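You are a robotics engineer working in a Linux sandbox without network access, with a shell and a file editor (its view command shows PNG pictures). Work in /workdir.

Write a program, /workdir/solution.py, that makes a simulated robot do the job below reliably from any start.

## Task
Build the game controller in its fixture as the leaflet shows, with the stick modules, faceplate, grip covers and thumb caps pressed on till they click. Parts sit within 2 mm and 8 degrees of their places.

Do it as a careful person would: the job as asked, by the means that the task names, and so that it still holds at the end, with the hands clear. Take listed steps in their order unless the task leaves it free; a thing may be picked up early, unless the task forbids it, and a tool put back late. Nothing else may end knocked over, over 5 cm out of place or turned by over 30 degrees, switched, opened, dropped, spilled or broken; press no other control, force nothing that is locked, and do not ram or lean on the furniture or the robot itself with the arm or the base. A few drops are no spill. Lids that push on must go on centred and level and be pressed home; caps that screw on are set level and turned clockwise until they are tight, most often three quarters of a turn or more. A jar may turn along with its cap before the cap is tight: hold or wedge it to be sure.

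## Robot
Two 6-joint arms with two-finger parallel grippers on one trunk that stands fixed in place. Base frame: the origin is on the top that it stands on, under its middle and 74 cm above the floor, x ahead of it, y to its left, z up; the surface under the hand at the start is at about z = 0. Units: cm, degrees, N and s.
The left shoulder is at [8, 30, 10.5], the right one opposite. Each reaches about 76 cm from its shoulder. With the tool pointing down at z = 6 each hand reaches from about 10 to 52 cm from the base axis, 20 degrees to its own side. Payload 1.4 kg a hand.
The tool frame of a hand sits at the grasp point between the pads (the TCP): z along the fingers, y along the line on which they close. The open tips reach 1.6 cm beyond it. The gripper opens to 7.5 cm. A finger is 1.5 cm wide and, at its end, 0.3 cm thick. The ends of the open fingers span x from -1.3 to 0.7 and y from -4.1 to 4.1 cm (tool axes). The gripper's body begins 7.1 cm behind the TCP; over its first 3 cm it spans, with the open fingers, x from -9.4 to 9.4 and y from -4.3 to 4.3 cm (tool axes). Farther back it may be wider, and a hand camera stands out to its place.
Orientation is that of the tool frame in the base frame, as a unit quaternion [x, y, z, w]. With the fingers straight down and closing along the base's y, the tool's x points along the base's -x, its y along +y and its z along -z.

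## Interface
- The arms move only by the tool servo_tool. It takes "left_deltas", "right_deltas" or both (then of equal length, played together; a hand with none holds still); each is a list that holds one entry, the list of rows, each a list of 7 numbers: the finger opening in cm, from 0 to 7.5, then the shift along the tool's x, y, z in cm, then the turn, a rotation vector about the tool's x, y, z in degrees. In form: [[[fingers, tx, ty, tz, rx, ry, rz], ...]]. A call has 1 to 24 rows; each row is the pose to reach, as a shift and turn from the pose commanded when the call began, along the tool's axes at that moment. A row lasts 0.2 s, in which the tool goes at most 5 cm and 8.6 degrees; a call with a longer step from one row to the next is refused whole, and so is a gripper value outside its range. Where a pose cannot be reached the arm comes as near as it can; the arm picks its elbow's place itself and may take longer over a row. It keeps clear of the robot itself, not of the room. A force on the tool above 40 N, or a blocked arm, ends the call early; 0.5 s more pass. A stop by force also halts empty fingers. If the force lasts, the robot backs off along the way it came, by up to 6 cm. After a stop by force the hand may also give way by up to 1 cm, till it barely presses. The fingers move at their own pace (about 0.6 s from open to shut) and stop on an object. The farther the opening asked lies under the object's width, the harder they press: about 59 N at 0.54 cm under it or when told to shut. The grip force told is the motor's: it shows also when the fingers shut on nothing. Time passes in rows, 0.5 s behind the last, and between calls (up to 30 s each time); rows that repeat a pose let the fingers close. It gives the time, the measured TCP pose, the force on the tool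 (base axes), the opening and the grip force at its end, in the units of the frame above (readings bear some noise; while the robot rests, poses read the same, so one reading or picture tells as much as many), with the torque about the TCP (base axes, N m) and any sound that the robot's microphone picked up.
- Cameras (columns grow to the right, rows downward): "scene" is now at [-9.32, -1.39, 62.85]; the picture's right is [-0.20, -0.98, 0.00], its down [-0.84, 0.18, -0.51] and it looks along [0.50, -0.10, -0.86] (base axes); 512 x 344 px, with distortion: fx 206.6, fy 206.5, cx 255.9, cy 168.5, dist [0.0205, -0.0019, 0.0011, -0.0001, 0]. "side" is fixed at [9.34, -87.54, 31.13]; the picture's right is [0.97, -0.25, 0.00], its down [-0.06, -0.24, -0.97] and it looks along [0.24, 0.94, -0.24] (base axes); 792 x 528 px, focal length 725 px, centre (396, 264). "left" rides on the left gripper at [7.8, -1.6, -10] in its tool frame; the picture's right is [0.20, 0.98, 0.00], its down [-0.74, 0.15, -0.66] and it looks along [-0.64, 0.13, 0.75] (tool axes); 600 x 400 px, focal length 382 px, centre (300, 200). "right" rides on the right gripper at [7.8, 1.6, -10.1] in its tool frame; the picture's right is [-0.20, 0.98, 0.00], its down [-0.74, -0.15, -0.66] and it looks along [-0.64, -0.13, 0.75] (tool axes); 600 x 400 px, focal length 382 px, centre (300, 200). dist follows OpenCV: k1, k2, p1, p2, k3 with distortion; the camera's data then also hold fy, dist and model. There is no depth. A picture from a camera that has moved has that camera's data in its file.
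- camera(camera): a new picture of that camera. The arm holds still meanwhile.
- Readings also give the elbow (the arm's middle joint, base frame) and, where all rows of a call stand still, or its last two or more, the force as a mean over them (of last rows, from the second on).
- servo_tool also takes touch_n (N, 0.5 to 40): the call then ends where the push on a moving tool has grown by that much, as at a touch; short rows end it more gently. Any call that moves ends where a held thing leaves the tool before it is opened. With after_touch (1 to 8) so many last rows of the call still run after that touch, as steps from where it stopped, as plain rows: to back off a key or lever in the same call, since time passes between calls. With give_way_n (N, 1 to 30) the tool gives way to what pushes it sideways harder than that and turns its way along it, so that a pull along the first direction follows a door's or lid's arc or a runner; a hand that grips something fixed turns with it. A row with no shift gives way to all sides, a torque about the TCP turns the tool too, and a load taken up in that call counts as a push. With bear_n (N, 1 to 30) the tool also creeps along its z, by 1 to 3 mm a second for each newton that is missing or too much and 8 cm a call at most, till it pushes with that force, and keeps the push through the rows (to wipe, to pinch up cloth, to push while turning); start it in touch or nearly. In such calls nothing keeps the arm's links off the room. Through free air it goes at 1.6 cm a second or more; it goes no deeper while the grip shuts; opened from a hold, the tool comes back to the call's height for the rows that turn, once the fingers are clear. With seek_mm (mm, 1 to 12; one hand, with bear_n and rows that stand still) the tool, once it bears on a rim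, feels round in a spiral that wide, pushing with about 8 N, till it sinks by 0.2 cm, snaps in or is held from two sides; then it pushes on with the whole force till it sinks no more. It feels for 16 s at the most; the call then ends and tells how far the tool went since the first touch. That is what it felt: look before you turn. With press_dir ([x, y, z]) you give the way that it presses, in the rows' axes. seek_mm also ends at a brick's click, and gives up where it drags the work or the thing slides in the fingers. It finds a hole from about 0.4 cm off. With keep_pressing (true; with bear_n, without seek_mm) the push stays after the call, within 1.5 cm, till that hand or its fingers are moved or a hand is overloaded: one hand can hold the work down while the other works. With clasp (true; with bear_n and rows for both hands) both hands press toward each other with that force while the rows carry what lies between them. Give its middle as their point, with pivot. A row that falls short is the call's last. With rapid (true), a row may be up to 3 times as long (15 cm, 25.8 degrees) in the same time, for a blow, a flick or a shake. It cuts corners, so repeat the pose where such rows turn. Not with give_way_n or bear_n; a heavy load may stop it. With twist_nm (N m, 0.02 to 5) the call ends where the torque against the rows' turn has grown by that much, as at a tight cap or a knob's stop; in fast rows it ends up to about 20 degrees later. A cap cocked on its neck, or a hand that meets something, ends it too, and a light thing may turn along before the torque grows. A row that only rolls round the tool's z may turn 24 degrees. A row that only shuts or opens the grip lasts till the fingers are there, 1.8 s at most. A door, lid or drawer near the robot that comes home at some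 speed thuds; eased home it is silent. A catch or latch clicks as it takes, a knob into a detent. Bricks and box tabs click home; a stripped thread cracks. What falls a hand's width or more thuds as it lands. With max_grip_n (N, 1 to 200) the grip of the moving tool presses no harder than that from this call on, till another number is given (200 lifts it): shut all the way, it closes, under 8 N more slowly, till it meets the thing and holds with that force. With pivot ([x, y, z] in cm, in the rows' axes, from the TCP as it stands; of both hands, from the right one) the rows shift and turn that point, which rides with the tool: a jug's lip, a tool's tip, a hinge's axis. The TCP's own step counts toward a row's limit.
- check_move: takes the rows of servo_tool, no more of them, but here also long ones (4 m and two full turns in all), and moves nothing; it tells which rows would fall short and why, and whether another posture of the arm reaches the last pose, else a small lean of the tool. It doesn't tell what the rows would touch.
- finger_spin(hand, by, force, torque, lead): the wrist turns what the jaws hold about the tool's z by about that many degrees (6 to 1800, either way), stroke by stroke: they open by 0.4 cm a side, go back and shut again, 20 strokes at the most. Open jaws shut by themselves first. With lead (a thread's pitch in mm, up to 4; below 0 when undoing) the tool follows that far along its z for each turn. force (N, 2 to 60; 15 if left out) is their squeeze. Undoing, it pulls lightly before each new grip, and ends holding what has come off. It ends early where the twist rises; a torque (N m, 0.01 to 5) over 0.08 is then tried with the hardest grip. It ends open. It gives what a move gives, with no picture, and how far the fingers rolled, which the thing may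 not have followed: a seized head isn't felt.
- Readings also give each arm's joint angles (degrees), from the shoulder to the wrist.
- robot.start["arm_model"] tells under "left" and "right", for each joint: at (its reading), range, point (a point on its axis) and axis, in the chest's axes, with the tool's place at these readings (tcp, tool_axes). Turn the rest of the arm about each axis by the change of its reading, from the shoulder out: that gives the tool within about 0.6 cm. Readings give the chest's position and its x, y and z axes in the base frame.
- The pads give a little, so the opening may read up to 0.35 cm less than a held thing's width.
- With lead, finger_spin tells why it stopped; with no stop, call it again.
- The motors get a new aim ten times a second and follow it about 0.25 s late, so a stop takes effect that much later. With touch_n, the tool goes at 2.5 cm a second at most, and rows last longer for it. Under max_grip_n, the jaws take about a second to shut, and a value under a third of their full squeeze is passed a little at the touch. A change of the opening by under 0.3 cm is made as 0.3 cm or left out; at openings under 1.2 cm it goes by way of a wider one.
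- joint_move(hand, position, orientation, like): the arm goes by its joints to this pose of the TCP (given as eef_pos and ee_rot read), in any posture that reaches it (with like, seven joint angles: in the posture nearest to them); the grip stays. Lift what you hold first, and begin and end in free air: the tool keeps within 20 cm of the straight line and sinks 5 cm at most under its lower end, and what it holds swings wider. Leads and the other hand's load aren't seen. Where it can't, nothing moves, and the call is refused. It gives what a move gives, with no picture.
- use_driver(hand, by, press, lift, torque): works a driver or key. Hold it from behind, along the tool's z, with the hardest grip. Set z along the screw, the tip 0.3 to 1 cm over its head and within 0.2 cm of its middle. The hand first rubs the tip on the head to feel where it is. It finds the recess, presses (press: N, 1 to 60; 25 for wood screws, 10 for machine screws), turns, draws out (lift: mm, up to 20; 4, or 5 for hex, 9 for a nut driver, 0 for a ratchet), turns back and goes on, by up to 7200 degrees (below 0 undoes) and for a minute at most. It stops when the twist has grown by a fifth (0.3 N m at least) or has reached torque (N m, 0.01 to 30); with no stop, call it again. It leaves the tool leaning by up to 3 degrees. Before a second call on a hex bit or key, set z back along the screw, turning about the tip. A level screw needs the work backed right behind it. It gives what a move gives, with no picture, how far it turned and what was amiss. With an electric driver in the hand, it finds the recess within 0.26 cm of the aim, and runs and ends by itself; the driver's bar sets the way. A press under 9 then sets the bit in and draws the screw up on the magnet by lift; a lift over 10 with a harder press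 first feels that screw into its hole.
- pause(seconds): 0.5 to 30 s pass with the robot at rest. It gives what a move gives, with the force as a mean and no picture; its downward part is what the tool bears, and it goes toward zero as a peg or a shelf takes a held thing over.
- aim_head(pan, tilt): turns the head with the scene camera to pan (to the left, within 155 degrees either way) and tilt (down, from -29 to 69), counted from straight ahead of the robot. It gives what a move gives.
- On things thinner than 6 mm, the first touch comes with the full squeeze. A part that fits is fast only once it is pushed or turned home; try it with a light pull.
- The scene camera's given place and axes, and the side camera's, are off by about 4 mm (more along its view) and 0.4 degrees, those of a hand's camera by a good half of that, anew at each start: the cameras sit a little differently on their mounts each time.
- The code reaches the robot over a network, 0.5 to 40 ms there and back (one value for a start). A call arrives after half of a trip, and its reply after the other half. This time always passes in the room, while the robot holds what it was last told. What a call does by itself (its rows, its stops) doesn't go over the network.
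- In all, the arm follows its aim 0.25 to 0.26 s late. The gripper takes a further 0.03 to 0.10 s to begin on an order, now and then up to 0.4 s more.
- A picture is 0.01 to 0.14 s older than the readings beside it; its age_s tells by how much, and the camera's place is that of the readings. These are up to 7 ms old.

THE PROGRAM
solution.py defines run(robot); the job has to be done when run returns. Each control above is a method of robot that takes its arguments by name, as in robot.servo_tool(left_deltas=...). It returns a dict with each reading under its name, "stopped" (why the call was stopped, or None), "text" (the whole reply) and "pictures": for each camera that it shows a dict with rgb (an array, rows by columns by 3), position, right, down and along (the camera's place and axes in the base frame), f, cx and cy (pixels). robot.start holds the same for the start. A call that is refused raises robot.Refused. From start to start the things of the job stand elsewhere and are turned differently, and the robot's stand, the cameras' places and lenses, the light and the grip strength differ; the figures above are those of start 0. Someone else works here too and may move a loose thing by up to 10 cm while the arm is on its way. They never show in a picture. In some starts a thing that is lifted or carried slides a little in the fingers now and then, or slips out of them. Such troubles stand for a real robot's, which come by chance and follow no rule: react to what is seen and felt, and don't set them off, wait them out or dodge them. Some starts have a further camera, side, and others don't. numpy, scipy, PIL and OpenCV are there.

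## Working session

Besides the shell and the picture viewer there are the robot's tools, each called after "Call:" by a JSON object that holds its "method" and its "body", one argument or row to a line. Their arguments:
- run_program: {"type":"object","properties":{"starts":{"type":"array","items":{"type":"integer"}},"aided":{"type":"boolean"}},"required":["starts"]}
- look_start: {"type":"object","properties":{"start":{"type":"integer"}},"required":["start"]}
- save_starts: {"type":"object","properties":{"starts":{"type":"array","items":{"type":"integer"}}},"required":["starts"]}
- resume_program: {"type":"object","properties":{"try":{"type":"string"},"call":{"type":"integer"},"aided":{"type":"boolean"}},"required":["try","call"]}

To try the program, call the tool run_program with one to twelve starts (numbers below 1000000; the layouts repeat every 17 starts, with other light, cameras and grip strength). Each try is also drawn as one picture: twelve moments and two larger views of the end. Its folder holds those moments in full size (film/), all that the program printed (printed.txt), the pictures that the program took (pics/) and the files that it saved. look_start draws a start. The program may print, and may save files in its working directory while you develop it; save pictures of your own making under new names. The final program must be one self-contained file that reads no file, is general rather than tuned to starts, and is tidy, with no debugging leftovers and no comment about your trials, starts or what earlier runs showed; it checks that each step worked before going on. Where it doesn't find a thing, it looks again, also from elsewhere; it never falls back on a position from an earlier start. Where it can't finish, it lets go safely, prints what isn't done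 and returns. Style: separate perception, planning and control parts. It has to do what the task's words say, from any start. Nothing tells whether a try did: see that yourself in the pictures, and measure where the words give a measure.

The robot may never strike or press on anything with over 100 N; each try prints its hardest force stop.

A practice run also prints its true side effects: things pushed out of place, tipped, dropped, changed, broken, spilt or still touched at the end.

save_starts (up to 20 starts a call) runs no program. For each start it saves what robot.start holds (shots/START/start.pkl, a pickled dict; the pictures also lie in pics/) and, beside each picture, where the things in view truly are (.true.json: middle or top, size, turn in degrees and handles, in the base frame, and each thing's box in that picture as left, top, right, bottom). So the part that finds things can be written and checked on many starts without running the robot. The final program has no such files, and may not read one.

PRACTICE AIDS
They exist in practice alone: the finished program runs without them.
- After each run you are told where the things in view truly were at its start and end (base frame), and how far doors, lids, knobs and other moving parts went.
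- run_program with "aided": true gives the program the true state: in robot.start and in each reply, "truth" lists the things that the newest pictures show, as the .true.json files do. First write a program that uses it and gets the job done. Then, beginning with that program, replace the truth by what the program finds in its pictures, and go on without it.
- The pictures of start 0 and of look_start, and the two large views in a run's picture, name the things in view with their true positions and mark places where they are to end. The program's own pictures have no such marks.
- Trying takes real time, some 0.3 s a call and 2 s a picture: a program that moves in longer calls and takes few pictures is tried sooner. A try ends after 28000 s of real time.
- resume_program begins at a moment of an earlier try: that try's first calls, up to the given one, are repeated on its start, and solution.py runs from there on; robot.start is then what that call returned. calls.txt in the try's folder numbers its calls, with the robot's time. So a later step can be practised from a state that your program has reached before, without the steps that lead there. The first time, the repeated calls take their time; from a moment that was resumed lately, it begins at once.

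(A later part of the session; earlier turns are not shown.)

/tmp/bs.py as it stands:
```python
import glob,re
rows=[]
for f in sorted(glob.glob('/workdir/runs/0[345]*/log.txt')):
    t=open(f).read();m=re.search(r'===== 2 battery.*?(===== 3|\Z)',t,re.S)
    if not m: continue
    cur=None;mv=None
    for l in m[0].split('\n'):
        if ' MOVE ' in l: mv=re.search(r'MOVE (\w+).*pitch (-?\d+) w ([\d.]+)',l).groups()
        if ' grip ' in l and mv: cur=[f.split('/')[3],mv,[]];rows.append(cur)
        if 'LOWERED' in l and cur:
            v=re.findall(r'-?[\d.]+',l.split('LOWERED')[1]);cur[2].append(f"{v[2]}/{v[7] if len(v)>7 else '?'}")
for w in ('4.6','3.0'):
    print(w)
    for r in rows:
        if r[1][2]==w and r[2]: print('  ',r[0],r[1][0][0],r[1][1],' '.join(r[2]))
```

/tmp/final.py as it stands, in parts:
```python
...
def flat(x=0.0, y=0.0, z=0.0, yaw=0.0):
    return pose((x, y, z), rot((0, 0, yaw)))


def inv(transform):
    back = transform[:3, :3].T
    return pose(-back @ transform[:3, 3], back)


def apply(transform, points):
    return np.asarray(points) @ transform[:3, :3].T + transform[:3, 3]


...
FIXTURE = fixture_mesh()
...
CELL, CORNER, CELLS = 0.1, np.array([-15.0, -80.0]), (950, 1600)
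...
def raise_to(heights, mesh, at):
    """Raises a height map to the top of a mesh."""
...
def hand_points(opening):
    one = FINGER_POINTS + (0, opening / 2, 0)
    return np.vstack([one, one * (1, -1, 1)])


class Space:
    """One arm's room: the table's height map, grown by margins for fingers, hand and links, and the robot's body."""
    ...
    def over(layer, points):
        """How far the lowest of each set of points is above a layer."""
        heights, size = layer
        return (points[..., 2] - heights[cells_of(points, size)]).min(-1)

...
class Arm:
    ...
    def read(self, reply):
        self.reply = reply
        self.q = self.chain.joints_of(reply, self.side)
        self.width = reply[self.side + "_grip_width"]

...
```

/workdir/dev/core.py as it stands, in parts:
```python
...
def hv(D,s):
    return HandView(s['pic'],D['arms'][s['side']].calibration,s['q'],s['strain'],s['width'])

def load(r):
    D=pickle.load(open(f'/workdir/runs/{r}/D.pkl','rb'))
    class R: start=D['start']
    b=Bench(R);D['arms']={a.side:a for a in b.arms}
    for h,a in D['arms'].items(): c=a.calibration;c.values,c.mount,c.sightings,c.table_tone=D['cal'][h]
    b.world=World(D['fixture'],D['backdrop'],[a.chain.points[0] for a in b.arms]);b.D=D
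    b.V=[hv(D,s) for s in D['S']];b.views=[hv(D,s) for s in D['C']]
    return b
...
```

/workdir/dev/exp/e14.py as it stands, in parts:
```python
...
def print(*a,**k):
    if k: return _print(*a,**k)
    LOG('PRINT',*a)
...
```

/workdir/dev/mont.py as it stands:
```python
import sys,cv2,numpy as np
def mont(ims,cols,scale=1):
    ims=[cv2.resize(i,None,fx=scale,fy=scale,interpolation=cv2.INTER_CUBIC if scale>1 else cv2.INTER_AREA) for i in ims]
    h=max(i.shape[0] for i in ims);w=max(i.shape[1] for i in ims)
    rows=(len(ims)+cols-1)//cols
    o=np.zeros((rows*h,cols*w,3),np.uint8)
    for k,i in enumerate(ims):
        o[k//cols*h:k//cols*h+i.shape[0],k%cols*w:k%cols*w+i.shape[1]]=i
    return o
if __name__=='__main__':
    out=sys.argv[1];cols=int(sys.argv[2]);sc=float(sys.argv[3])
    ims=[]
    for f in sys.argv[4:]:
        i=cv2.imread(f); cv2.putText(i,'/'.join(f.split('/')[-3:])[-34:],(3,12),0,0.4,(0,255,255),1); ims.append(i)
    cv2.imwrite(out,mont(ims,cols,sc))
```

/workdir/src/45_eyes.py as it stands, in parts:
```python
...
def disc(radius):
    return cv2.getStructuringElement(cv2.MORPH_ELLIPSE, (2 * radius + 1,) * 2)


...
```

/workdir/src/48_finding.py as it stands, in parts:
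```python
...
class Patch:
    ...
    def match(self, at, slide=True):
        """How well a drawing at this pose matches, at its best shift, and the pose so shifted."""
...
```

```bash
python3 /tmp/bs.py | tail -45; cd /workdir; for r in 050_start1044 050_start1045; do echo $r; awk '/===== 2/{p=1} /===== 3/{p=0} p' runs/$r/log.txt | grep -v "trim\|track" | cut -c1-150 | head -40; done
```

```text
4.6
   033_start53 r 0 0.18/0.
   033_start61 l 10 0.2/0.
   033_start67 l 10 0.58/0. 0.55/0.03 0.3/-0.02
   033_start74 l 0 0.37/0. 0.2/0.02
   033_start82 r 0 0.29/0.
   033_start85 r 0 0.2/0.
   037_start102 r 0 0.22/?
   037_start69 l -20 0.51/? 0.51/? 0.5/? 0.62/? 0.54/?
   037_start69 r 0 0.31/?
   037_start70 r 0 0.29/?
   037_start71 l 0 0.3/?
   037_start78 l 10 0.31/?
   037_start84 l 20 0.21/?
   040_start101 r 10 0.21/0.11
   040_start75 l -20 0.37/0.54
   040_start76 l 0 0.23/0.05
   040_start79 l 0 0.14/0.05
   040_start87 r 0 0.13/0.09
   040_start90 r 20 0.19/0.09
   042_start1 l -20 0.54/0.18 0.51/0.17 0.55/0.18 0.43/0.15 0.45/0.15
   042_start1 r 10 0.23/0.13
   042_start17 r 0 0.26/0.14
   042_start21 l 0 0.28/0.11
   042_start3 l 0 0.34/0.21
   042_start6 l 0 0.27/0.07
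   042_start9 l 10 0.23/0.04
   046_start1020 r 0 0.1/0.06
   048_start1026 l 0 0.18/0.04
   048_start1029 r 0 0.15/0.03
   048_start1030 l 10 0.21/0.1
   048_start1053 r 0 0.25/0.33
   049_start1032 r 0 0.17/0.11
   049_start1033 l 0 0.21/0.09
   050_start1039 r 20 0.29/0.08
   050_start1044 l -20 0.38/0.14 0.46/0.14 0.43/0.14 0.46/0.14 0.48/0.14
   050_start1044 r 0 0.42/0.21 0.46/0.21 0.48/0.22 0.48/0.22 0.48/0.22
   050_start1044 r 0 0.32/0.25
   050_start1045 r -20 0.38/0.12 0.42/0.12 0.49/0.13 0.48/0.13 0.48/0.13
   050_start1045 r 20 0.21/0.04
   050_start1048 l 0 0.14/0.07
   050_start1054 r 0 0.27/0.17
   050_start1070 l 20 0.2/0.05
3.0
050_start1044
319 ===== 2 battery pack
327 inspect 0.89 [ 0.01  0.2  -0.02] 0.2
328 MOVE left 6.7 [23.68 20.91  0.49] pitch -20 w 4.6  6.8 gap 6.4 0  0
331 follow 0.89 [ 0.   -0.03 -0.02 -0.02  0.01 -0.34] [-1.1   0.01  3.99] 6.8
334 follow 0.89 [-0.04 -0.01  0.01 -0.13  0.07 -0.06] [-0.41  0.03  1.56] 5.8
336 grip 4.53 4.6 26.8
337 hold 0.84 [-0.06  0.01 -0.    0.38 -0.8   0.06]
342 SLID 0.78 0.89 0.23 [-0.03 -0.    0.1  -0.   -0.66  0.02]
342 SLID 0.78 0.9 0.23 [-0.03 -0.    0.1  -0.   -0.64  0.01]
359 LOWERED [-0.03 -0.04  0.38 -0.76  0.01  0.17] 0.48 0.14
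382 LOWERED [-0.   -0.01  0.46 -0.85 -0.15 -0.21] 0.48 0.14
400 SLID 0.73 0.85 0.21 [ 0.02  0.   -0.04  0.   -0.22 -0.04]
400 LOWERED [ 0.02 -0.02  0.43 -0.79 -0.27 -0.25] 0.48 0.14
424 LOWERED [-0.01 -0.01  0.46 -0.61 -0.15 -0.13] 0.48 0.14
444 LOWERED [-0.03 -0.    0.48 -0.69 -0.01  0.1 ] 0.48 0.14
445 TROUBLE the battery pack does not go in
445 MISHAP 
445 PRINT Starting again on the battery pack: the battery pack does not go in
469 inspect 0.85 [ 0.14 -0.19 -0.3 ] 0.1
470 MOVE right 3.2 [19.46  3.24  0.49] pitch 0 w 4.6  6.8 gap 5.8 0  0
473 follow 0.88 [-0.01  0.13  0.07  0.34 -0.07  0.12] [-0.25  0.16  4.03] 6.8
476 follow 0.87 [ 0.07 -0.    0.03  0.41 -0.06 -0.07] [-0.3  -0.03  1.67] 5.8
481 grip 4.53 4.6 26.2
482 hold 0.9 [ 0.03 -0.02 -0.09 -0.2  -1.24 -0.19]
497 LOWERED [-0.01 -0.02  0.42 -0.18  0.78 -0.17] 0.48 0.21
514 LOWERED [-0.04  0.01  0.46 -0.07  0.74  0.02] 0.48 0.21
527 LOWERED [-0.03 -0.01  0.48 -0.14  0.7   0.1 ] 0.48 0.22
545 LOWERED [-0.03  0.    0.48 -0.02  0.73  0.24] 0.48 0.22
563 LOWERED [-0.03 -0.01  0.48 -0.03  0.83  0.3 ] 0.48 0.22
564 TROUBLE the battery pack does not go in
564 MISHAP 
564 PRINT Starting again on the battery pack: the battery pack does not go in
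584 inspect 0.91 [ 0.06 -0.02 -0.23] 0.0
585 MOVE right 7.2 [ 34.26 -40.32   0.88] pitch 0 w 4.6  6.8 gap 14.6 0  0
588 follow 0.89 [ 0.05  0.08  0.08  0.27 -0.26  0.09] [-0.27 -0.    3.61] 6.8
590 follow 0.91 [ 0.    0.04  0.02  0.27 -0.24  0.17] [-0.24 -0.09  1.55] 6.8
594 grip 4.53 4.6 26.2
595 hold 0.93 [ 0.11 -0.02  0.03 -0.17 -1.61 -0.01]
599 SLID 0.83 0.95 0.17 [ 0.03 -0.   -0.02 -0.02 -2.35 -0.02]
612 LOWERED [-0.04 -0.02  0.32  0.17  0.48 -0.  ] 0.48 0.25
050_start1045
692 ===== 2 battery pack
701 inspect 0.78 [-0.04  0.05  0.02] 0.2
702 MOVE left 7.7 [36.08 14.9   0.47] pitch -10 w 3.0  5.2 gap 14.0 0 [15.75  1.25] 0
705 follow 0.9 [-0.03  0.03 -0.01 -0.   -0.   -0.11] [-0.46  0.02  4.31] 5.2
707 follow 0.85 [-0.01 -0.06 -0.01 -0.07 -0.07 -0.04] [-0.1  -0.01  1.68] 5.2
712 grip 2.92 3.0 26.5
713 hold 0.81 [-0.    0.01  0.11  0.    0.03  0.15]
733 inspect 0.67 [-0.04 -0.04 -0.07] 0.3
734 MOVE left 4.2 [15.66  1.33  0.49] pitch 0 w 4.6  6.8 gap 6.5 0  0
737 follow 0.88 [-0.   -0.07  0.04  0.08 -0.25 -0.07] [-0.19 -0.02  3.98] 6.8
739 follow 0.86 [-0.03 -0.04  0.    0.11 -0.34 -0.11] [-0.25  0.07  1.51] 6.8
740 grip 4.51 4.6 25.6
741 hold 0.89 [ 0.06  0.02  0.06  0.17 -1.89  0.01]
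745 TROUBLE the fixture is not seen where it was
745 MISHAP 
745 PRINT Starting again on the battery pack: the fixture is not seen where it was
769 inspect 0.81 [-0.05  0.07 -0.09] 0.3
771 MOVE right 3.3 [15.68  1.8   0.48] pitch 0 w 4.6  6.8 gap 4.4 0  0
775 follow 0.8 [ 0.13  0.03  0.06 -0.05  0.31  0.03] [-0.23 -0.2   3.97] 6.8
778 follow 0.8 [ 0.08  0.01 -0.01 -0.12  0.48 -0.05] [-0.22  0.01  1.55] 6.8
783 grip 4.51 4.6 27.2
784 hold 0.9 [-0.05 -0.01  0.03 -0.14 -2.58  0.04]
789 TROUBLE the fixture is not seen where it was
789 MISHAP 
789 PRINT Starting again on the battery pack: the fixture is not seen where it was
811 inspect 0.82 [ 0.02 -0.   -0.15] 0.3
812 MOVE right 7.7 [15.8   1.05  0.5 ] pitch 0 w 4.6  6.8 gap 6.3 0  0
815 follow 0.88 [-0.04 -0.    0.03  0.29 -0.09  0.22] [-0.3   0.12  4.01] 6.8
818 follow 0.86 [-0.01  0.01  0.01  0.4  -0.12  0.08] [-0.31  0.1   1.65] 5.8
820 grip 4.51 4.6 26.9
821 hold 0.91 [ 0.04 -0.02  0.01 -0.19 -2.02 -0.16]
825 TROUBLE the fixture is not seen where it was
825 MISHAP 
825 PRINT Starting again on the battery pack: the fixture is not seen where it was
849 inspect 0.82 [-0.07  0.05 -0.14] 0.1
851 MOVE left 8.6 [15.62  1.1   0.49] pitch 0 w 4.6  6.8 gap 3.6 0  0
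854 follow 0.74 [ 0.07  0.    0.04 -0.24  0.21  0.18] [-0.25  0.08  4.05] 6.8
857 follow 0.69 [ 0.06 -0.02  0.02 -0.29  0.23 -0.11] [-0.27  0.01  1.62] 5.8
860 grip 4.51 4.6 26.1
861 hold 0.73 [ 0.07 -0.   -0.01 -0.06 -2.2   0.05]
```

```bash
cd /workdir/dev; cat > _a.py <<'E'
from core import *
import re
H=np.zeros(CELLS,np.float32);F0=flat(30,0);raise_to(H,FIXTURE,F0)
L={r:(cv2.dilate(H,disc(r)),CELL) for r in (2,4,5,6)}
for f in sorted(glob.glob('../runs/0[45]*/log.txt')):
    r=f.split('/')[2]
    if not os.path.exists(f'../runs/{r}/D.pkl') or '===== 2' not in open(f).read(): continue
    b=load(r);D=b.D;k=-1;shots={s['call']:s for s in D['shots']};new=False
    for l in open(f):
        if '=====' in l: k=int(l.split()[2])
        if l.split()[1:2]==['grip']: new=True
        m=re.match(r'(\d+) LOWERED',l)
        if m and k==2 and new:
            new=False;h=[h for h in D['holds'] if h['call']==int(m[1])][0]
            tool=inv(h['fixture'])@hv(D,shots[int(m[1])]).tool
            v=[float(x) for x in re.findall(r'-?[\d.]+',l.split('LOWERED')[1])]
            P=apply(F0@tool,hand_points(4.6));Q=apply(F0@flat(z=.25-v[2])@tool,hand_points(5.1))
            print(r,'x',tool[:3,0].round(2),'at',tool[:3,3].round(2),'z',v[2],'shut',[round(float(Space.over(L[q],P)),2) for q in L],'open',[round(float(Space.over(L[q],Q)),2) for q in L])
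E
python3 _a.py
```

```text
040_start101 x [-0.99 -0.   -0.14] at [1.44 0.02 3.79] z 0.21 shut [0.11, 0.07, -0.44, -0.44] open [0.15, -0.4, -0.4, -0.4]
040_start75 x [ 0.92 -0.    0.38] at [1.05 0.06 4.22] z 0.37 shut [0.54, 0.54, 0.54, 0.54] open [0.42, 0.42, 0.42, 0.42]
040_start76 x [-1.    0.    0.04] at [1.05 0.01 3.68] z 0.23 shut [0.05, -0.23, -0.23, -0.29] open [0.07, -0.21, -0.28, -0.28]
040_start79 x [-1.   -0.01  0.07] at [ 1.19 -0.03  3.7 ] z 0.14 shut [0.05, -0.33, -0.33, -0.33] open [0.16, -0.22, -0.22, -0.22]
040_start87 x [-1.   -0.    0.09] at [1.18 0.02 3.73] z 0.13 shut [0.09, -0.32, -0.32, -0.32] open [0.21, -0.2, -0.2, -0.2]
040_start90 x [-0.95 -0.   -0.32] at [1.24 0.03 3.82] z 0.19 shut [0.09, 0.09, 0.09, -0.2] open [0.15, 0.14, -0.14, -0.14]
042_start1 x [0.93 0.01 0.38] at [1.08 0.1  3.88] z 0.54 shut [0.18, 0.18, 0.18, 0.18] open [-0.11, -0.11, -0.12, -0.12]
042_start1 x [-0.99  0.01 -0.13] at [ 1.4  -0.01  3.79] z 0.23 shut [0.13, 0.11, 0.07, -0.44] open [0.13, -0.42, -0.42, -0.42]
042_start17 x [-1.   -0.01  0.05] at [ 1.12 -0.01  3.78] z 0.26 shut [0.14, -0.21, -0.21, -0.21] open [0.13, -0.23, -0.23, -0.23]
042_start21 x [-1.   -0.01  0.07] at [1.07 0.   3.76] z 0.28 shut [0.11, 0.11, -0.28, -0.28] open [0.08, -0.31, -0.31, -0.31]
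042_start3 x [-1.   -0.    0.09] at [1.16 0.01 3.85] z 0.34 shut [0.21, -0.17, -0.2, -0.2] open [0.12, -0.29, -0.29, -0.29]
042_start6 x [-1.    0.01  0.05] at [0.99 0.02 3.71] z 0.27 shut [0.07, 0.07, -0.22, -0.29] open [0.05, 0.04, -0.31, -0.31]
042_start9 x [-0.99  0.   -0.15] at [1.37 0.01 3.72] z 0.23 shut [0.04, 0.04, 0.0, -0.44] open [0.06, 0.02, -0.49, -0.49]
046_start1020 x [-1.   -0.01  0.05] at [ 1.16 -0.01  3.69] z 0.1 shut [0.06, -0.29, -0.29, -0.29] open [0.21, -0.14, -0.14, -0.14]
048_start1026 x [-1.    0.01  0.06] at [1.   0.01 3.7 ] z 0.18 shut [0.04, 0.04, -0.33, -0.33] open [0.11, 0.1, -0.27, -0.27]
048_start1029 x [-1.    0.01  0.06] at [1.04 0.   3.69] z 0.15 shut [0.03, 0.03, -0.34, -0.34] open [0.13, -0.24, -0.24, -0.24]
048_start1030 x [-0.99  0.01 -0.15] at [1.41 0.01 3.8 ] z 0.21 shut [0.1, 0.06, -0.34, -0.45] open [0.14, -0.29, -0.42, -0.42]
048_start1053 x [-1.    0.    0.03] at [ 1.05 -0.06  3.96] z 0.25 shut [0.33, 0.33, 0.0, 0.0] open [0.33, 0.0, 0.0, 0.0]
049_start1032 x [-0.99  0.01  0.11] at [ 1.19 -0.    3.76] z 0.17 shut [0.11, -0.29, -0.31, -0.31] open [0.19, -0.23, -0.23, -0.23]
049_start1033 x [-1.   -0.01  0.04] at [ 1.1  -0.02  3.73] z 0.21 shut [0.09, -0.26, -0.26, -0.26] open [0.13, -0.22, -0.22, -0.22]
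050_start1039 x [-0.95 -0.   -0.31] at [1.14 0.05 3.82] z 0.29 shut [0.08, 0.08, 0.08, 0.08] open [0.04, 0.04, 0.04, -0.26]
050_start1044 x [ 0.93 -0.    0.36] at [1.18 0.02 3.82] z 0.38 shut [0.14, 0.14, 0.14, 0.14] open [0.01, 0.01, 0.01, 0.01]
050_start1044 x [-1.    0.01  0.04] at [ 1.11 -0.    3.84] z 0.42 shut [0.21, -0.09, -0.12, -0.12] open [0.04, -0.3, -0.3, -0.3]
050_start1044 x [-1.    0.    0.08] at [ 1.21 -0.01  3.87] z 0.32 shut [0.25, -0.14, -0.14, -0.14] open [0.18, -0.21, -0.21, -0.21]
050_start1045 x [0.92 0.01 0.39] at [ 1.   -0.03  3.81] z 0.38 shut [0.12, 0.12, 0.12, 0.12] open [-0.01, -0.01, -0.01, -0.01]
050_start1045 x [-0.95  0.01 -0.33] at [1.23 0.01 3.76] z 0.21 shut [0.04, 0.04, 0.04, -0.22] open [0.08, 0.08, -0.18, -0.18]
050_start1048 x [-1.   -0.    0.06] at [1.12 0.01 3.73] z 0.14 shut [0.07, -0.22, -0.31, -0.31] open [0.18, -0.2, -0.2, -0.2]
050_start1054 x [-1.    0.01  0.04] at [1.11 0.   3.81] z 0.27 shut [0.17, -0.12, -0.18, -0.18] open [0.15, -0.2, -0.2, -0.2]
050_start1070 x [-0.95  0.01 -0.3 ] at [ 1.16 -0.07  3.79] z 0.2 shut [0.05, 0.05, 0.05, 0.05] open [0.1, 0.1, 0.1, -0.21]
```

```bash
cd /workdir/dev; awk '/===== 2/{p=1} p' ../runs/050_start1044/log.txt | grep -v "trim\|track" | cut -c1-130 | sed -n '40,62p'; python3 shell.py 050_start1044 600 700 1 | head -24; python3 shell.py 050_start1045 240 745 4 | cut -c1-100
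```

```text
612 LOWERED [-0.04 -0.02  0.32  0.17  0.48 -0.  ] 0.48 0.25
616 TROUBLE the fixture is not seen where it was
616 MISHAP 
616 PRINT Starting again on the battery pack: the fixture is not seen where it was
624 inspect 0.66 [ 0.42 -0.47  0.54] 8.4
624 TROUBLE the fixture is not seen where it was
624 MISHAP 
624 PRINT Starting again on the battery pack: the fixture is not seen where it was
632 inspect 0.63 [ 0.77 -0.17  0.22] 10.5
632 TROUBLE the fixture is not seen where it was
632 MISHAP 
632 PRINT Starting again on the battery pack: the fixture is not seen where it was
640 inspect 0.53 [ 0.83 -0.45 -0.06] 6.0
640 TROUBLE the fixture is not seen where it was
640 MISHAP 
640 PRINT Starting again on the battery pack: the fixture is not seen where it was
648 inspect 0.77 [0.17 0.33 0.13] 6.9
648 TROUBLE the fixture is not seen where it was
648 MISHAP 
648 PRINT Starting again on the battery pack: the fixture is not seen where it was
656 inspect 0.81 [0.17 0.23 0.17] 7.5
656 TROUBLE the fixture is not seen where it was
656 MISHAP 
601 r all 0.80 base 0.84 shell 0.82 [-0.    0.02  0.01  0.03  0.22 -0.19]
605 r all 0.81 base 0.84 shell 0.82 [-0.    0.02  0.01  0.05  0.21 -0.2 ]
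607 r all 0.80 base 0.84 shell 0.82 [-0.    0.02  0.01  0.03  0.22 -0.19]
612 r all 0.80 base 0.84 shell 0.82 [-0.    0.02  0.01  0.04  0.24 -0.16]
616 r all 0.26 base 0.62 shell 0.18 [-0.01 -0.18  0.14 -2.17 -0.91 -1.19]
621 r all 0.27 base 0.62 shell 0.20 [-0.01 -0.15  0.19 -5.2   1.18 -2.65]
624 r all 0.25 base 0.61 shell 0.20 [-0.26 -0.16  0.6  -2.32  6.32 -1.06]
629 r all 0.25 base 0.58 shell 0.13 [-0.12 -0.27  0.51 -0.6   1.28  0.26]
632 r all 0.25 base 0.68 shell 0.15 [ 0.25 -0.15 -0.12 -2.96 -7.93 -6.3 ]
637 r all 0.23 base 0.55 shell 0.16 [-0.21 -0.56  0.84 -4.11  1.29 -4.63]
640 r all 0.37 base 0.87 shell 0.71 [ 0.46  0.08  0.52  0.15 -5.45  2.95]
645 r all 0.31 base 0.79 shell 0.61 [ 0.47  0.03  0.5  -0.07 -5.52  3.09]
648 r all 0.38 base 0.86 shell 0.72 [ 0.46  0.08  0.52  0.16 -5.45  2.97]
653 r all 0.32 base 0.79 shell 0.62 [ 0.46  0.03  0.5  -0.06 -5.51  3.09]
656 r all 0.38 base 0.87 shell 0.72 [ 0.46  0.08  0.52  0.14 -5.46  2.98]
661 r all 0.31 base 0.77 shell 0.59 [ 0.46  0.03  0.5  -0.06 -5.51  3.07]
664 r all 0.38 base 0.86 shell 0.72 [ 0.46  0.08  0.52  0.17 -5.45  2.96]
669 r all 0.31 base 0.80 shell 0.35 [ 0.41  0.06  0.45 -0.01 -7.48  1.59]
672 r all 0.37 base 0.86 shell 0.71 [ 0.46  0.08  0.52  0.14 -5.43  2.96]
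676 r all 0.35 base 0.77 shell 0.30 [ 0.17  0.04  0.47  1.57 -6.56  0.54]
689 r all 0.34 base 0.80 shell 0.27 [ 0.2   0.06  0.45  1.33 -7.45  0.04]
694 r all 0.36 base 0.80 shell 0.35 [ 0.32  0.04  0.49  0.87 -6.44  1.69]
697 r all 0.39 base 0.81 shell 0.72 [ 0.41  0.05  0.49 -0.01 -5.19  3.02]
240 l all 0.78 base 0.87 shell 0.75 [-0.    0.   -0.02  0.45 -0.01  0.07]
253 l all 0.75 base 0.85 shell 0.77 [ 0.01 -0.05 -0.03  0.31 -0.12 -0.12]
266 l all 0.65 base 0.86 shell 0.75 [ 0.   -0.02 -0.03  0.34 -0.21 -0.9 ]
288 l all 0.64 base 0.85 shell 0.76 [ 0.   -0.04 -0.03  0.43 -0.07 -0.86]
303 l all 0.70 base 0.87 shell 0.76 [-0.01 -0.05 -0.03  0.44 -0.12 -0.5 ]
322 l all 0.67 base 0.86 shell 0.74 [ 0.   -0.06 -0.02  0.37 -0.1  -0.55]
347 l all 0.64 base 0.86 shell 0.75 [ 0.01 -0.06 -0.02  0.22 -0.19 -0.67]
393 r all 0.81 base 0.81 shell 0.81 [-0.01  0.03 -0.1   1.51 -0.28 -1.04]
411 r all 0.80 base 0.85 shell 0.86 [ 0.02 -0.04  0.07 -0.23  0.1  -0.62]
463 l all 0.76 base 0.86 shell 0.84 [ 0.   -0.05 -0.01  0.21 -0.01 -0.82]
475 l all 0.77 base 0.87 shell 0.85 [ 0.   -0.05 -0.01  0.08  0.01 -0.77]
487 l all 0.75 base 0.87 shell 0.85 [-0.01 -0.05 -0.01  0.13  0.02 -0.94]
503 l all 0.74 base 0.85 shell 0.84 [-0.01 -0.06 -0.01  0.18  0.06 -0.97]
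516 l all 0.75 base 0.88 shell 0.84 [-0.01 -0.06 -0.01  0.01 -0.   -0.9 ]
532 l all 0.76 base 0.90 shell 0.85 [-0.   -0.06 -0.    0.16  0.   -0.89]
543 l all 0.75 base 0.87 shell 0.84 [-0.   -0.05 -0.01  0.15 -0.05 -0.97]
633 l all 0.30 base 0.70 shell 0.59 [ 0.05 -0.45  0.39 -3.02  0.4  -0.05]
675 r all 0.39 base 0.84 shell 0.81 [ 0.14 -0.43  0.72 -1.93 -6.13  0.14]
692 r all 0.61 base 0.89 shell 0.81 [ 0.26  0.06  0.46 -0.1  -5.37  1.12]
745 l all 0.31 base 0.73 shell 0.65 [ 0.25  0.06  0.45  0.04 -5.35  1.18]
```

```bash
cd /workdir; awk '/===== 0/{p=1} /===== 2/{p=0} p' runs/050_start1045/log.txt | grep -v "trim\|track" | cut -c1-130; ls runs/050_start1044 | head -20; ls runs/050_start1044/film
```

```text
177 ===== 0 rumble motor
178   >> left hand would fall short: row 19, 20, 21, 22, 23, 24 (row 19: the arm would meet the robot's body; short by 0.4 cm and 
178 would miss [19, 20, 21, 22, 23, 24]
178 TROUBLE the left arm has no free way
178 TROUBLE the left arm has no free way
184 inspect 0.67 [ 0.03 -0.05 -0.01] 0.1
188   >> right hand would fall short: row 14, 15, 16, 17, 19, 21, 23, 24 (row 14: the arm would meet the robot's body; short by 0.
188 MOVE right 3.5 [ 9.83 15.46  0.72] pitch -10 w 1.6  3.8 gap 3.7 inf  0
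190   >> right hand would fall short: row 16, 17, 19, 21, 23, 24 (row 16: the arm would meet the robot's body; short by 0.4 cm and
190 MOVE right 3.5 [ 9.83 15.46  0.72] pitch -10 w 1.6  2.7 gap 3.8 inf  0
192   >> right hand would fall short: row 21, 23 (row 21: the arm would meet the robot's body; short by 0.5 cm and 2.0 degrees; an
192 MOVE right 3.5 [ 9.83 15.46  0.72] pitch -10 w 1.6  2.2 gap 3.8 2  0
194   >> left hand would fall short: row 20, 22, 24 (row 20: the arm would meet the robot's body; short by 0.5 cm and 1.0 degrees;
194 MOVE left 3.8 [ 9.83 15.46  0.72] pitch 0 w 1.6  3.8 gap 2.1 3  0
196   >> left hand would fall short: row 22, 24 (row 22: the arm would meet the robot's body; short by 0.6 cm and 1.0 degrees; no 
196 MOVE left 3.8 [ 9.83 15.46  0.72] pitch 0 w 1.6  2.7 gap 2.7 2  0
198   >> left hand would fall short: row 24 (row 24: the arm would meet the robot's body; short by 0.7 cm and 1.0 degrees; no clea
198 MOVE left 3.8 [ 9.83 15.46  0.72] pitch 0 w 1.6  2.2 gap 2.9 1  0
200   >> left hand would fall short: row 11, 12, 16, 20, 22, 24 (row 11: the arm would meet the robot's body; short by 1.0 cm and 
200 MOVE left 4.0 [ 9.83 15.46  0.72] pitch -10 w 1.6  3.8 gap 2.1 inf  0
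202   >> left hand would fall short: row 11, 12, 22, 24 (row 11: the arm would meet the robot's body; short by 1.0 cm and 5.0 degr
202 MOVE left 4.0 [ 9.83 15.46  0.72] pitch -10 w 1.6  2.7 gap 2.7 2  0
204   >> left hand would fall short: row 11, 12, 24 (row 11: the arm would meet the robot's body; short by 1.0 cm and 5.0 degrees;
204 MOVE left 4.0 [ 9.83 15.46  0.72] pitch -10 w 1.6  2.2 gap 2.9 1  0
206   >> left hand would fall short: row 10, 11, 12, 13, 14, 15, 16, 17, 20, 22, 24 (row 10: the arm would meet the robot's body; 
206 MOVE left 5.6 [ 9.83 15.46  0.72] pitch -20 w 1.6  3.8 gap 2.3 inf  0
208   >> left hand would fall short: row 10, 11, 12, 13, 14, 15, 16, 17, 22, 24 (row 10: the arm would meet the robot's body; shor
208 MOVE left 5.6 [ 9.83 15.46  0.72] pitch -20 w 1.6  2.7 gap 2.8 inf  0
210   >> left hand would fall short: row 9, 10, 11, 12, 13, 14, 15, 16, 17, 18, 22, 24 (row 9: the arm would meet the robot's body
210 MOVE left 5.6 [ 9.83 15.46  0.72] pitch -20 w 1.6  2.2 gap 3.0 inf  0
212   >> left hand would fall short: row 20, 22, 24 (row 20: the arm would meet the robot's body; short by 0.5 cm and 1.0 degrees;
212 MOVE left 5.8 [ 9.83 15.46  0.72] pitch 10 w 1.6  3.8 gap 2.4 3  0
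214   >> left hand would fall short: row 22, 24 (row 22: the arm would meet the robot's body; short by 0.4 cm and 1.0 degrees; no 
214 MOVE left 5.8 [ 9.83 15.46  0.72] pitch 10 w 1.6  2.7 gap 2.9 2  0
216   >> left hand would fall short: row 24 (row 24: the arm would meet the robot's body; short by 0.7 cm and 1.0 degrees; no clea
216 MOVE left 5.8 [ 9.83 15.46  0.72] pitch 10 w 1.6  2.2 gap 3.1 1  0
218   >> right hand would fall short: row 10, 11, 12, 13, 14, 15, 16, 17, 18, 19, 20, 21, 22, 23, 24 (row 10: the arm would meet t
218 MOVE right 5.8 [ 9.83 15.46  0.72] pitch 0 w 1.6  3.8 gap 1.7 inf  0
220   >> right hand would fall short: row 10, 11, 12, 13, 14, 15, 16, 17, 18, 19, 20, 21, 22, 23, 24 (row 10: the arm would meet t
220 MOVE right 5.8 [ 9.83 15.46  0.72] pitch 0 w 1.6  2.7 gap 1.7 inf  0
222   >> right hand would fall short: row 10, 11, 12, 13, 14, 15, 16, 17, 18, 19, 20, 21, 22, 23, 24 (row 10: the arm would meet t
222 MOVE right 5.8 [ 9.83 15.46  0.72] pitch 0 w 1.6  2.2 gap 1.7 inf  0
224 MOVE left 8.8 [ 9.83 15.46  0.72] pitch -20 w 2.09  4.3 gap 2.0 0  0
227 follow 0.72 [ 0.02  0.05  0.02 -0.01 -0.01  0.45] [-1.   -0.27  3.66] 4.29
229 follow 0.65 [-0.04 -0.01  0.03  0.01 -0.01  0.54] [-0.26 -0.18  1.66] 4.29
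234 grip 2.02 2.09 26.9
235 hold 0.54 [-0.03  0.    0.02  0.02 -0.07 -0.36]
240 SLID 0.56 0.68 0.09 [ 0.   -0.04  0.13  0.   -0.01  0.02]
240 SLID 0.56 0.68 0.09 [ 0.   -0.04  0.13 -0.01 -0.01  0.02]
253 LOWERED [-0.04 -0.05  0.22 -0.07  1.5  -0.  ] 0.43 0.1
279 LOWERED [-0.02 -0.08  0.34  0.21  2.17  0.24] 0.43 0.05
299 LOWERED [-0.01 -0.1   0.41  0.09  2.2  -0.12] 0.43 0.06
318 LOWERED [-0.01 -0.1   0.45 -0.32  2.83 -0.23] 0.43 0.06
347 LOWERED [-0.01 -0.1   0.43 -0.05  2.9   0.12] 0.43 0.06
348 TROUBLE the rumble motor does not go in
348 MISHAP 
348 PRINT Starting again on the rumble motor: the rumble motor does not go in
375 inspect 0.79 [ 0.15  0.07 -0.35] 0.0
376 MOVE right 2.4 [16.2   1.69  0.74] pitch -10 w 1.6  3.8 gap 6.5 0  0
379 follow 0.79 [-0.03 -0.02  0.01  0.1  -0.01 -0.15] [-0.48 -0.09  3.8 ] 3.8
381 follow 0.8 [ 0.05  0.01  0.02  0.09 -0.01  0.02] [-0.2   0.02  1.83] 3.8
386 grip 1.49 1.6 27.2
387 hold 0.8 [ 0.01 -0.01  0.11  0.06 -0.38  0.15]
407 LOWERED [-0.01 -0.03  0.17 -0.92  0.1  -0.15] 0.43 0.24
411 CHECK 0.72 0.79 [ 0.    0.02 -0.01 -0.49 -0.59 -0.47] [0.72]
411 ===== 1 rumble motor
420 inspect 0.01 [ 3.06 -1.66  0.25] 46.0
432 LOOKED 3 0
432 LOOKED 3 0
432 SEARCHED 13 [array([43.66, 10.06,  0.73])] []
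440 inspect 0.71 [0.09 0.   0.01] 0.1
441 MOVE left 4.1 [43.75 10.06  0.73] pitch -10 w 1.6  3.8 gap 20.1 0  0
445 follow 0.69 [-0.06 -0.11  0.02 -0.08  0.09  0.1 ] [-0.34  0.08  3.95] 3.8
447 follow 0.65 [ 0.05  0.09 -0.01 -0.06  0.1   0.36] [-0.01 -0.    1.95] 3.8
456 grip 1.51 1.6 26.1
457 hold 0.69 [ 0.04 -0.   -0.04  0.07 -1.11 -0.27]
466 SLID 0.44 0.63 -0.16 [ 0.08  0.    0.05 -0.02 -3.64 -0.  ]
466 SLID 0.44 0.63 -0.15 [ 0.08  0.    0.04 -0.01 -3.38 -0.  ]
480 LOWERED [ 0.06  0.03  0.22  1.66 -0.08  0.11] 0.43 0.12
499 LOWERED [ 0.14  0.03  0.37  1.27 -0.17  0.15] 0.43 0.12
503 SLID 0.5 0.63 0.28 [-0.13  0.   -0.18  0.01  1.21  0.01]
503 SLID 0.5 0.63 0.27 [-0.12  0.   -0.17  0.    1.04  0.  ]
514 LOWERED [0.03 0.02 0.24 0.71 0.66 0.41] 0.43 0.13
532 LOWERED [0.11 0.05 0.39 0.88 0.1  0.77] 0.43 0.13
552 LOWERED [ 0.13  0.08  0.38  1.57 -0.19 -0.46] 0.43 0.07
553 TROUBLE the rumble motor does not go in
553 MISHAP 
553 PRINT Starting again on the rumble motor: the rumble motor does not go in
576 inspect 0.73 [ 0.26  0.15 -0.37] 0.0
577 MOVE right 1.9 [16.28  1.92  0.73] pitch 0 w 1.6  3.8 gap 4.8 0  0
580 follow 0.69 [-0.09  0.04  0.03  0.01  0.06  0.13] [ 0.09 -0.15  3.63] 3.8
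582 follow 0.65 [ 0.12 -0.03 -0.02 -0.02 -0.03  0.21] [ 0.07 -0.06  1.77] 3.8
587 grip 1.51 1.6 26.5
588 hold 0.71 [-0.06 -0.03 -0.03  0.1   0.03  0.07]
593 TROUBLE the fixture is not seen where it was
593 MISHAP 
593 PRINT Starting again on the rumble motor: the fixture is not seen where it was
618 inspect 0.74 [-0.07 -0.11 -0.03] 0.1
619 MOVE left 2.9 [16.35 -2.09  0.72] pitch 0 w 1.6  3.8 gap 6.0 0  0
622 follow 0.64 [-0.07 -0.04  0.02 -0.02  0.06 -0.35] [0.03 0.22 3.67] 3.8
625 follow 0.66 [-0.03 -0.03  0.02  0.02  0.03  0.03] [0.05 0.   1.77] 3.8
627 grip 1.51 1.6 26.5
628 hold 0.64 [-0.01  0.02  0.07  0.01  0.05  0.19]
633 TROUBLE the fixture is not seen where it was
633 MISHAP 
633 PRINT Starting again on the rumble motor: the fixture is not seen where it was
657 inspect 0.67 [ 0.09  0.14 -0.04] 0.0
659 MOVE right 4.9 [16.23  1.94  0.73] pitch -10 w 1.6  3.8 gap 4.1 0  0
662 follow 0.79 [-0.   -0.06  0.01  0.04  0.02 -0.03] [-0.48  0.06  3.93] 3.8
664 follow 0.79 [-0.02  0.01  0.01  0.02  0.04  0.48] [-0.21 -0.05  1.81] 3.8
668 grip 1.51 1.6 26.7
669 hold 0.8 [-0.08 -0.02 -0.05 -0.   -0.37  0.07]
688 LOWERED [-0.05 -0.04  0.11 -0.58  1.59 -0.91] 0.43 0.07
692 CHECK 0.75 0.74 [-0.    0.01  0.04  0.41 -2.21 -0.17] [0.75]
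D.pkl
calls.txt
film
film.png
fit_0233.jpg
fit_0235.jpg
fit_0238.jpg
fit_0243.jpg
fit_0247.jpg
fit_0303.jpg
fit_0305.jpg
fit_0308.jpg
fit_0310.jpg
fit_0315.jpg
fit_0319.jpg
fit_0342.jpg
fit_0344.jpg
fit_0349.jpg
fit_0354.jpg
fit_0359.jpg
00_0s.png
01_17s.png
02_49s.png
03_86s.png
04_130s.png
05_189s.png
06_294s.png
07_410s.png
08_565s.png
09_664s.png
10_776s.png
11_900s.png
```

```bash
cd /workdir; cat src/48_finding.py; grep -n "FIXTURE" src/*.py
```

```text
# =====================================================================================
# Perception, part 5: finding the trays and the parts
# =====================================================================================

TABLE_TONE = tones_of(TABLE)


def likeness(tones, paints):
    """How well tones agree, from 0 to 1, with a paint or with one paint for each of them, matt or in a sheen."""
    best = 0.0
    for sheen, credit in ((0, 1.0), (35, 0.8)):
        wanted = tones_of(np.add(paints, sheen)) - TABLE_TONE
        colourful = np.hypot(wanted[..., 1] - 0.2, wanted[..., 2])
        miss = tones - wanted
        light = (miss[..., 0] + 0.1 + 0.15 * colourful) / (0.55 + 0.45 * colourful)
        tint = (miss[..., 1] ** 2 + miss[..., 2] ** 2) / (0.12 + 0.38 * colourful) ** 2
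        best = np.maximum(best, credit / (1 + (light ** 2 + tint) ** 3))
    return best


def in_camera(view, items):
    return [(mesh, inv(view.camera) @ at) for mesh, at in items]


def unexplained(view, items):
    """Pixels that show neither the bare table nor a tray nor one of these known things, of which the dark ones have no light spots."""
    drawing = Drawing(view, in_camera(view, items), (0, 0, view.width, view.height), view.up)
    drawn = drawing.face > 0
    dark = drawn & ~view.hidden & (drawing.paints.max(1) < 75)[drawing.face]
    drawn[drawn] = likeness(view.tones[drawn], drawing.paints[drawing.face[drawn]]) > 0.2
    if dark.any():
        drawn &= ~dark | (view.tones[..., 0] < np.percentile(view.tones[dark, 0], 70) + 0.2)
    return view.busy & ~grown(drawn, 2) & ~view.hidden


def level_doubt(at, across, up, lean, turn):
    """Covariance, in a thing's frame, of errors across and up the table, in lean and in turn."""
    return carried_doubt(pose(rotation=at[:3, :3].T), spread(across, across, up, lean, lean, turn))


def locate(views, mesh, expected, doubt, others=(), stages=Fit.FINE, at=None):
    """Pose and covariance of a mesh from several pictures, with its edges' support in each."""
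    prior = np.linalg.inv(doubt)
    at = expected if at is None else at
    information, pull, fits = prior.copy(), np.zeros(6), []
    for view in views:
        seen = inv(view.camera) @ at
        camera_doubt = carried_doubt(inv(seen), CAMERA_DOUBT)
        fit = Fit(view, mesh, seen, np.linalg.inv(information) + camera_doubt, in_camera(view, others), stages)
        gained, pulled = weakened(fit.information, fit.pull, camera_doubt)
        information, pull = information + gained, pull + pulled + gained @ twist_of(inv(expected) @ at)
        at = expected @ step_of(np.linalg.solve(information, pull))
        fits.append(fit)
    return at, np.linalg.inv(information), fits


def best_views(views, points, count):
    """The views that show most of these points from nearest by."""
    middle = points.mean(0)
    merits = np.array([view.sample(view.hidden, points)[1].mean() ** 3 * view.quality(middle)
                       / np.linalg.norm(view.camera[:3, 3] - middle) for view in views])
    return [views[k] for k in np.argsort(-merits)[:count] if merits[k] > 0.25 * merits.max()]


def find_trays(views):
    """Poses of the trays: where the pictures have a tray's colour within a tray's outline, but not round it."""
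    votes, weights = np.zeros((2,) + GROUND.shape[:2], np.float32)
    for view in views:
        labels, shown = view.sample(view.surfaces, GROUND + (0, 0, TRAY_FLOOR))
        weight = shown * view.quality(GROUND)
        votes += weight * np.array([0, -1, 1])[labels]
        weights += weight
    votes /= weights + 0.1
    x, y = np.mgrid[-32:33, -32:33] * COARSE
    scores = []
    for yaw in range(-90, 90, 3):
        beyond = (np.abs(apply(flat(yaw=-yaw), np.dstack([x, y, 0 * x]))[..., :2]) - np.ptp(TRAY.points, axis=0)[:2] / 2).max(-1)
        within, around = beyond < 0, (beyond > 0) & (beyond < 1.5)
        scores.append(cv2.filter2D(votes, -1, (within / within.sum() - around / around.sum()).astype(np.float32)))
    trays = []
    for column, row in peaks(np.max(scores, 0), 3, 36):
        options = np.array(scores)[:, row, column]
        if options.max() > 0.7:
            at = flat(*GROUND[row, column], -90 + 3 * options.argmax())
            for stages in (Fit.ROUGH, Fit.FINE):
                at = locate(best_views(views, apply(at, TRAY.points), 5), TRAY, at, spread(0.4, 0.4, 0.01, 0.02, 0.02, 2), (), stages)[0]
            trays.append(at)
    return trays


def line_directions(image, faint):
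    """Each pixel's edge direction, as a vector at twice its angle. That is of unit length unless the edge is faint."""
    x, y = (cv2.Sobel(image, -1, *axis) / 8 for axis in ((1, 0), (0, 1)))
    return np.dstack([(x * x - y * y).sum(2), 2 * (x * y).sum(2)]) / ((x * x + y * y).sum(2, keepdims=True) + faint ** 2)


class Patch:
    """The piece of a view round a place, shrunk, with maps of how like a shape's paints it looks."""

    def __init__(self, view, fresh, shape, place):
        local = apply(inv(view.camera), place)
        length = shape.size * view.f / local[2]
        self.view, self.shape, self.scale = view, shape, min(1.0, max(20.0, 4 * shape.size) / length)
        side = int(2.6 * length * self.scale) + 8
        corner = view.project(local) - side / 2 / self.scale
        self.window, self.f, self.centre = (0, 0, side, side), view.f * self.scale, (view.centre - corner) * self.scale
        shrink = np.c_[self.scale * np.eye(2), -corner * self.scale]
        tones, fresh, self.shown, distinct = (cv2.warpAffine(layer.astype(np.float32), shrink, (side, side)) for layer in
                                              (view.tones, fresh, ~view.hidden, (view.surfaces == 0) | (view.tones[..., 0] < -0.3)))
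        self.likes = np.array([likeness(tones, paint) * fresh for paint in shape.paints], np.float32)
        self.beyond = self.likes.max(0) * distinct
        self.lines = fresh[..., None] * line_directions(tones * np.float32((1, 2, 2)), 0.04)

    project, rays = View.project, View.rays

    def match(self, at, slide=True):
        """How well a drawing at this pose matches, at its best shift, and the pose so shifted."""
        seen = inv(self.view.camera) @ at
        drawing = Drawing(self, [(self.shape.mesh, seen)], self.window, self.view.up)
        drawn = drawing.face > 0
        ring = grown(drawn, 3) & ~grown(drawn, 1)
        if not drawn.any():
            return 0.0, at
        x, y, width, height = cv2.boundingRect(ring.astype(np.uint8))
        box = np.s_[y:y + height, x:x + width]

        def summed(image, mask):
            return cv2.matchTemplate(image if slide else image[box], mask[box].astype(np.float32), cv2.TM_CCORR)

        paint = np.abs(drawing.paints[:, None] - self.shape.paints).sum(-1).argmin(1)[drawing.face]
        drawn &= ~drawing.mirrors[drawing.face]
        within = sum(summed(like, drawn & (paint == k)) for k, like in enumerate(self.likes))
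        score = (within / np.maximum(summed(self.shown, drawn), 0.6 * drawn.sum())
                 - summed(self.beyond, ring) / np.maximum(summed(self.shown, ring), 0.6 * ring.sum()))
        if slide:
            relief = np.dstack([drawing.face > 0, 0.4 * drawing.normals[drawing.face], drawing.paints[drawing.face] / 200])
            lines = line_directions(cv2.GaussianBlur(relief.astype(np.float32), (0, 0), 0.7), 0.1)
            score = 0.5 * score + summed(self.lines, lines) / (lines ** 2).sum()
        _, best, _, (column, row) = cv2.minMaxLoc(score)
        if not slide:
            return best, at
        middle = apply(at, self.shape.middle)
        pixel = self.view.project(apply(seen, self.shape.middle)) + np.array([column - x, row - y]) / self.scale
        return best, pose(self.view.point_at(pixel, middle[2]) - middle) @ at


class Search:
    """Looks for parts in some pictures, among what the known things don't explain."""

    STEP = 0.25

    def __init__(self, world, views, without=None, near=None, radius=None):
        self.world, self.views, self.without, self.floors = world, views, without, world.floors()
        known = world.items(without) + [(TRAY_RIM, tray) for tray in world.trays]
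        self.fresh = {view: unexplained(view, known) for view in views}
        low, high = ((0, -75), (72, 75)) if near is None else (near[:2] - radius, near[:2] + radius)
        x, y = np.mgrid[low[0]:high[0]:self.STEP, low[1]:high[1]:self.STEP]
        self.grid = np.dstack([x, y, 0 * x])
        self.grid[..., 2] = self.floors[cells_of(self.grid)] + 0.8
        self.allowed = (world.backdrop[cells_of(self.grid, COARSE)] < 2.5) & (world.mounts[cells_of(self.grid)] == 0) & (x > 2)
        self.weights, self.samples = np.zeros(x.shape), []
        for view in views:
            layers, shown = view.sample(np.dstack([view.tones, self.fresh[view]]), self.grid)
            weight = shown * view.quality(self.grid)
            self.weights += weight
            chosen = (weight > 0) & (layers[..., 3] > 0)
            self.samples.append((chosen, layers[chosen, :3], weight[chosen]))

    def places(self, shape, count):
        """Places where the pictures agree on a blot of a shape's paints and size."""
        heat = np.zeros(self.weights.shape)
        for chosen, tones, weight in self.samples:
            heat[chosen] += weight * np.max([likeness(tones, paint) for paint in shape.paints], 0)
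        heat /= self.weights + 0.15
        width = np.sqrt(shape.extent[:2].prod()) / self.STEP
        heat = cv2.morphologyEx(cv2.GaussianBlur(heat, (0, 0), 0.3 * width), cv2.MORPH_TOPHAT, disc(int(width) + 3))
        heat = (heat - cv2.GaussianBlur(heat, (0, 0), width)) * self.allowed
        found = peaks(heat, count, int(0.6 * shape.size / self.STEP) + 2)
        return [self.grid[row, column] for column, row in found if heat[row, column] > max(0.04, 0.15 * heat.max())]

    def resting(self, shape, at, firmly=True):
        """The pose set down on what lies under it, and how far the part may be from that."""
        under = self.floors[cells_of(apply(at, np.vstack([shape.hull, (shape.hull + shape.middle) / 2])))]
        at = flat(z=np.median(under) + shape.stand * firmly - lowest(at, shape.hull)) @ at
        if not firmly:
            return at, level_doubt(at, 0.5, 0.5, 12, 10)
        if shape.stand:
            return at, level_doubt(at, 0.5, 0.6, 3, 8)
        return at, level_doubt(at, 0.5, *((0.05, 0.3) if np.ptp(under) < 0.1 else (0.3, 12)), 8)

    def assess(self, shape, expected, doubt, views):
        """The thing that results from fitting a shape near a pose. It scores less where it is unlikely to be so."""
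        middle = apply(expected, shape.middle)
        others = neighbours(self.world, middle, shape.size + 2, self.without)
        at = locate(views[:1], shape.mesh, expected, doubt, others, Fit.ROUGH if shape.size > 4 else Fit.FINE)[0]
        at, doubt, fits = locate(views, shape.mesh, expected, doubt, others, at=at)
        scores = [fit.support + Patch(view, self.fresh[view], shape, middle).match(view.camera @ fit.at, False)[0]
                  for view, fit in zip(views, fits)]
        middle = apply(at, shape.middle)
        mirages = sum(mirage.shape is shape and np.linalg.norm(mirage.middle - middle) < 2.5 for mirage in self.world.mirages)
        on_end = shape.plain and tilt_of(at) > 60 and shape.middle_height(at[2, :3]) > shape.middle[2] + 0.3
        return Thing(shape, at, doubt, np.mean(scores) / 2 * (self.world.mounts[cells_of(middle)] == 0) - 0.08 * mirages - 0.12 * on_end)

    def recognise(self, shape, place, rests, firmly=True):
        """The likeliest thing of this shape at a place, lying in one of these ways."""
        views = best_views(self.views, place + 0.4 * (shape.hull - shape.middle) @ np.diag([1, 1, 0]), 3)
        if not views:
            return Thing(shape, flat(*place[:2]) @ rests[0])
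        patch, options = Patch(views[0], self.fresh[views[0]], shape, place), []
        for rest in rests:
            period = 360 // len(shape.turns) if abs(rest[2, 2]) > 0.999 else 360
            for yaw in range(0, period, 8 if shape.size > 10 else 15):
                options.append(patch.match(self.resting(shape, flat(*place[:2], 0, yaw) @ rest, firmly)[0]))
        options.sort(key=lambda option: -option[0])
        chosen = [options[0][1]]
        for score, at in options:
            if score > max(0.25, options[0][0] - 0.2) and all(turned_apart(shape, at, other) > 35 - shape.size for other in chosen):
                chosen.append(at)
        things = [self.assess(shape, *self.resting(shape, at, firmly), views) for at in chosen[:min(3 + len(rests), 12)]]
        return max(things, key=lambda thing: thing.score + 0.06 * (tilt_of(thing.at) < 30) - 0.12 * (tilt_of(thing.at) > 150))

    def examine(self, shape, place):
        """The likeliest thing of this shape at a place, however it lies."""
        thing = self.recognise(shape, place, shape.rests)
        if thing.score < 0.68:
            leaning = self.recognise(shape, place, shape.tumbles, False)
            if leaning.score > thing.score + 0.08:
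                return leaning
        return thing


def overlap(one, other):
    """Whether two things can't both be there."""
    return any((np.abs(apply(inv(a.at), b.middle) - a.shape.middle) < a.shape.extent / 2 + 0.2 + 1.5 * np.abs(a.at[2, :3])).all()
               for a, b in ((one, other), (other, one)))


def identify(world, views, wanted, near=None, radius=None):
    """Adds to the world those of the wanted shapes that the pictures show: large ones and upright ones first.

    Poor matches are kept as hints. Only a very good match may lie on a thing that was known before.
    """
    wanted, known = list(wanted), list(world.loose)
    for smallest, rests, least in ((5, 1, 0.5), (0, 1, 0.62), (0, 1, 0.52), (0, None, 0.45)):
        shapes = {shape: wanted.count(shape) for shape in wanted if shape.size > smallest}
        if not shapes:
            continue
        search = Search(world, views, None, near, radius)
        found = [search.recognise(shape, place, shape.rests[:rests]) for shape, count in shapes.items()
                 for place in search.places(shape, count + (6 if least > 0.6 or smallest else 14))]
        for thing in sorted(found, key=lambda thing: -thing.score):
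            rivals = (other for other in world.loose if thing.score < 0.72 or other not in known)
            if thing.score > least and thing.shape in wanted and not any(overlap(thing, other) for other in rivals):
                world.loose.append(thing)
                wanted.remove(thing.shape)
            elif thing.score > 0.15 and rests is None:
                world.hints.append(thing)
    return wanted
src/20_models.py:62:FIXTURE = fixture_mesh()
src/45_eyes.py:165:        drawing = Drawing(view, [(FIXTURE, overhead @ flat(yaw=yaw))], (0, 0, 8 * half, 8 * half), overhead[:3, 2])
src/45_eyes.py:177:    fits = [Fit(view, FIXTURE, aimed(view, expected, shift), spread(2, 2, 2, 6, 6, 6), stages=((20, 12, 6),) + Fit.ROUGH)
src/45_eyes.py:178:            for shift in likely_shifts(view, FIXTURE, expected, view.up, 120, 3)]
src/45_eyes.py:180:    return Fit(view, FIXTURE, best.at, spread(2, 2, 2, 6, 6, 6), stages=Fit.ROUGH)
src/47_world.py:93:        return [(FIXTURE, self.fixture)] + [(thing.shape.mesh, thing.at) for thing in self.seated + self.loose if thing is not without]
src/47_world.py:97:        return join(FIXTURE, *(thing.shape.mesh.moved(inv(self.fixture) @ thing.at) for thing in self.seated))
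```

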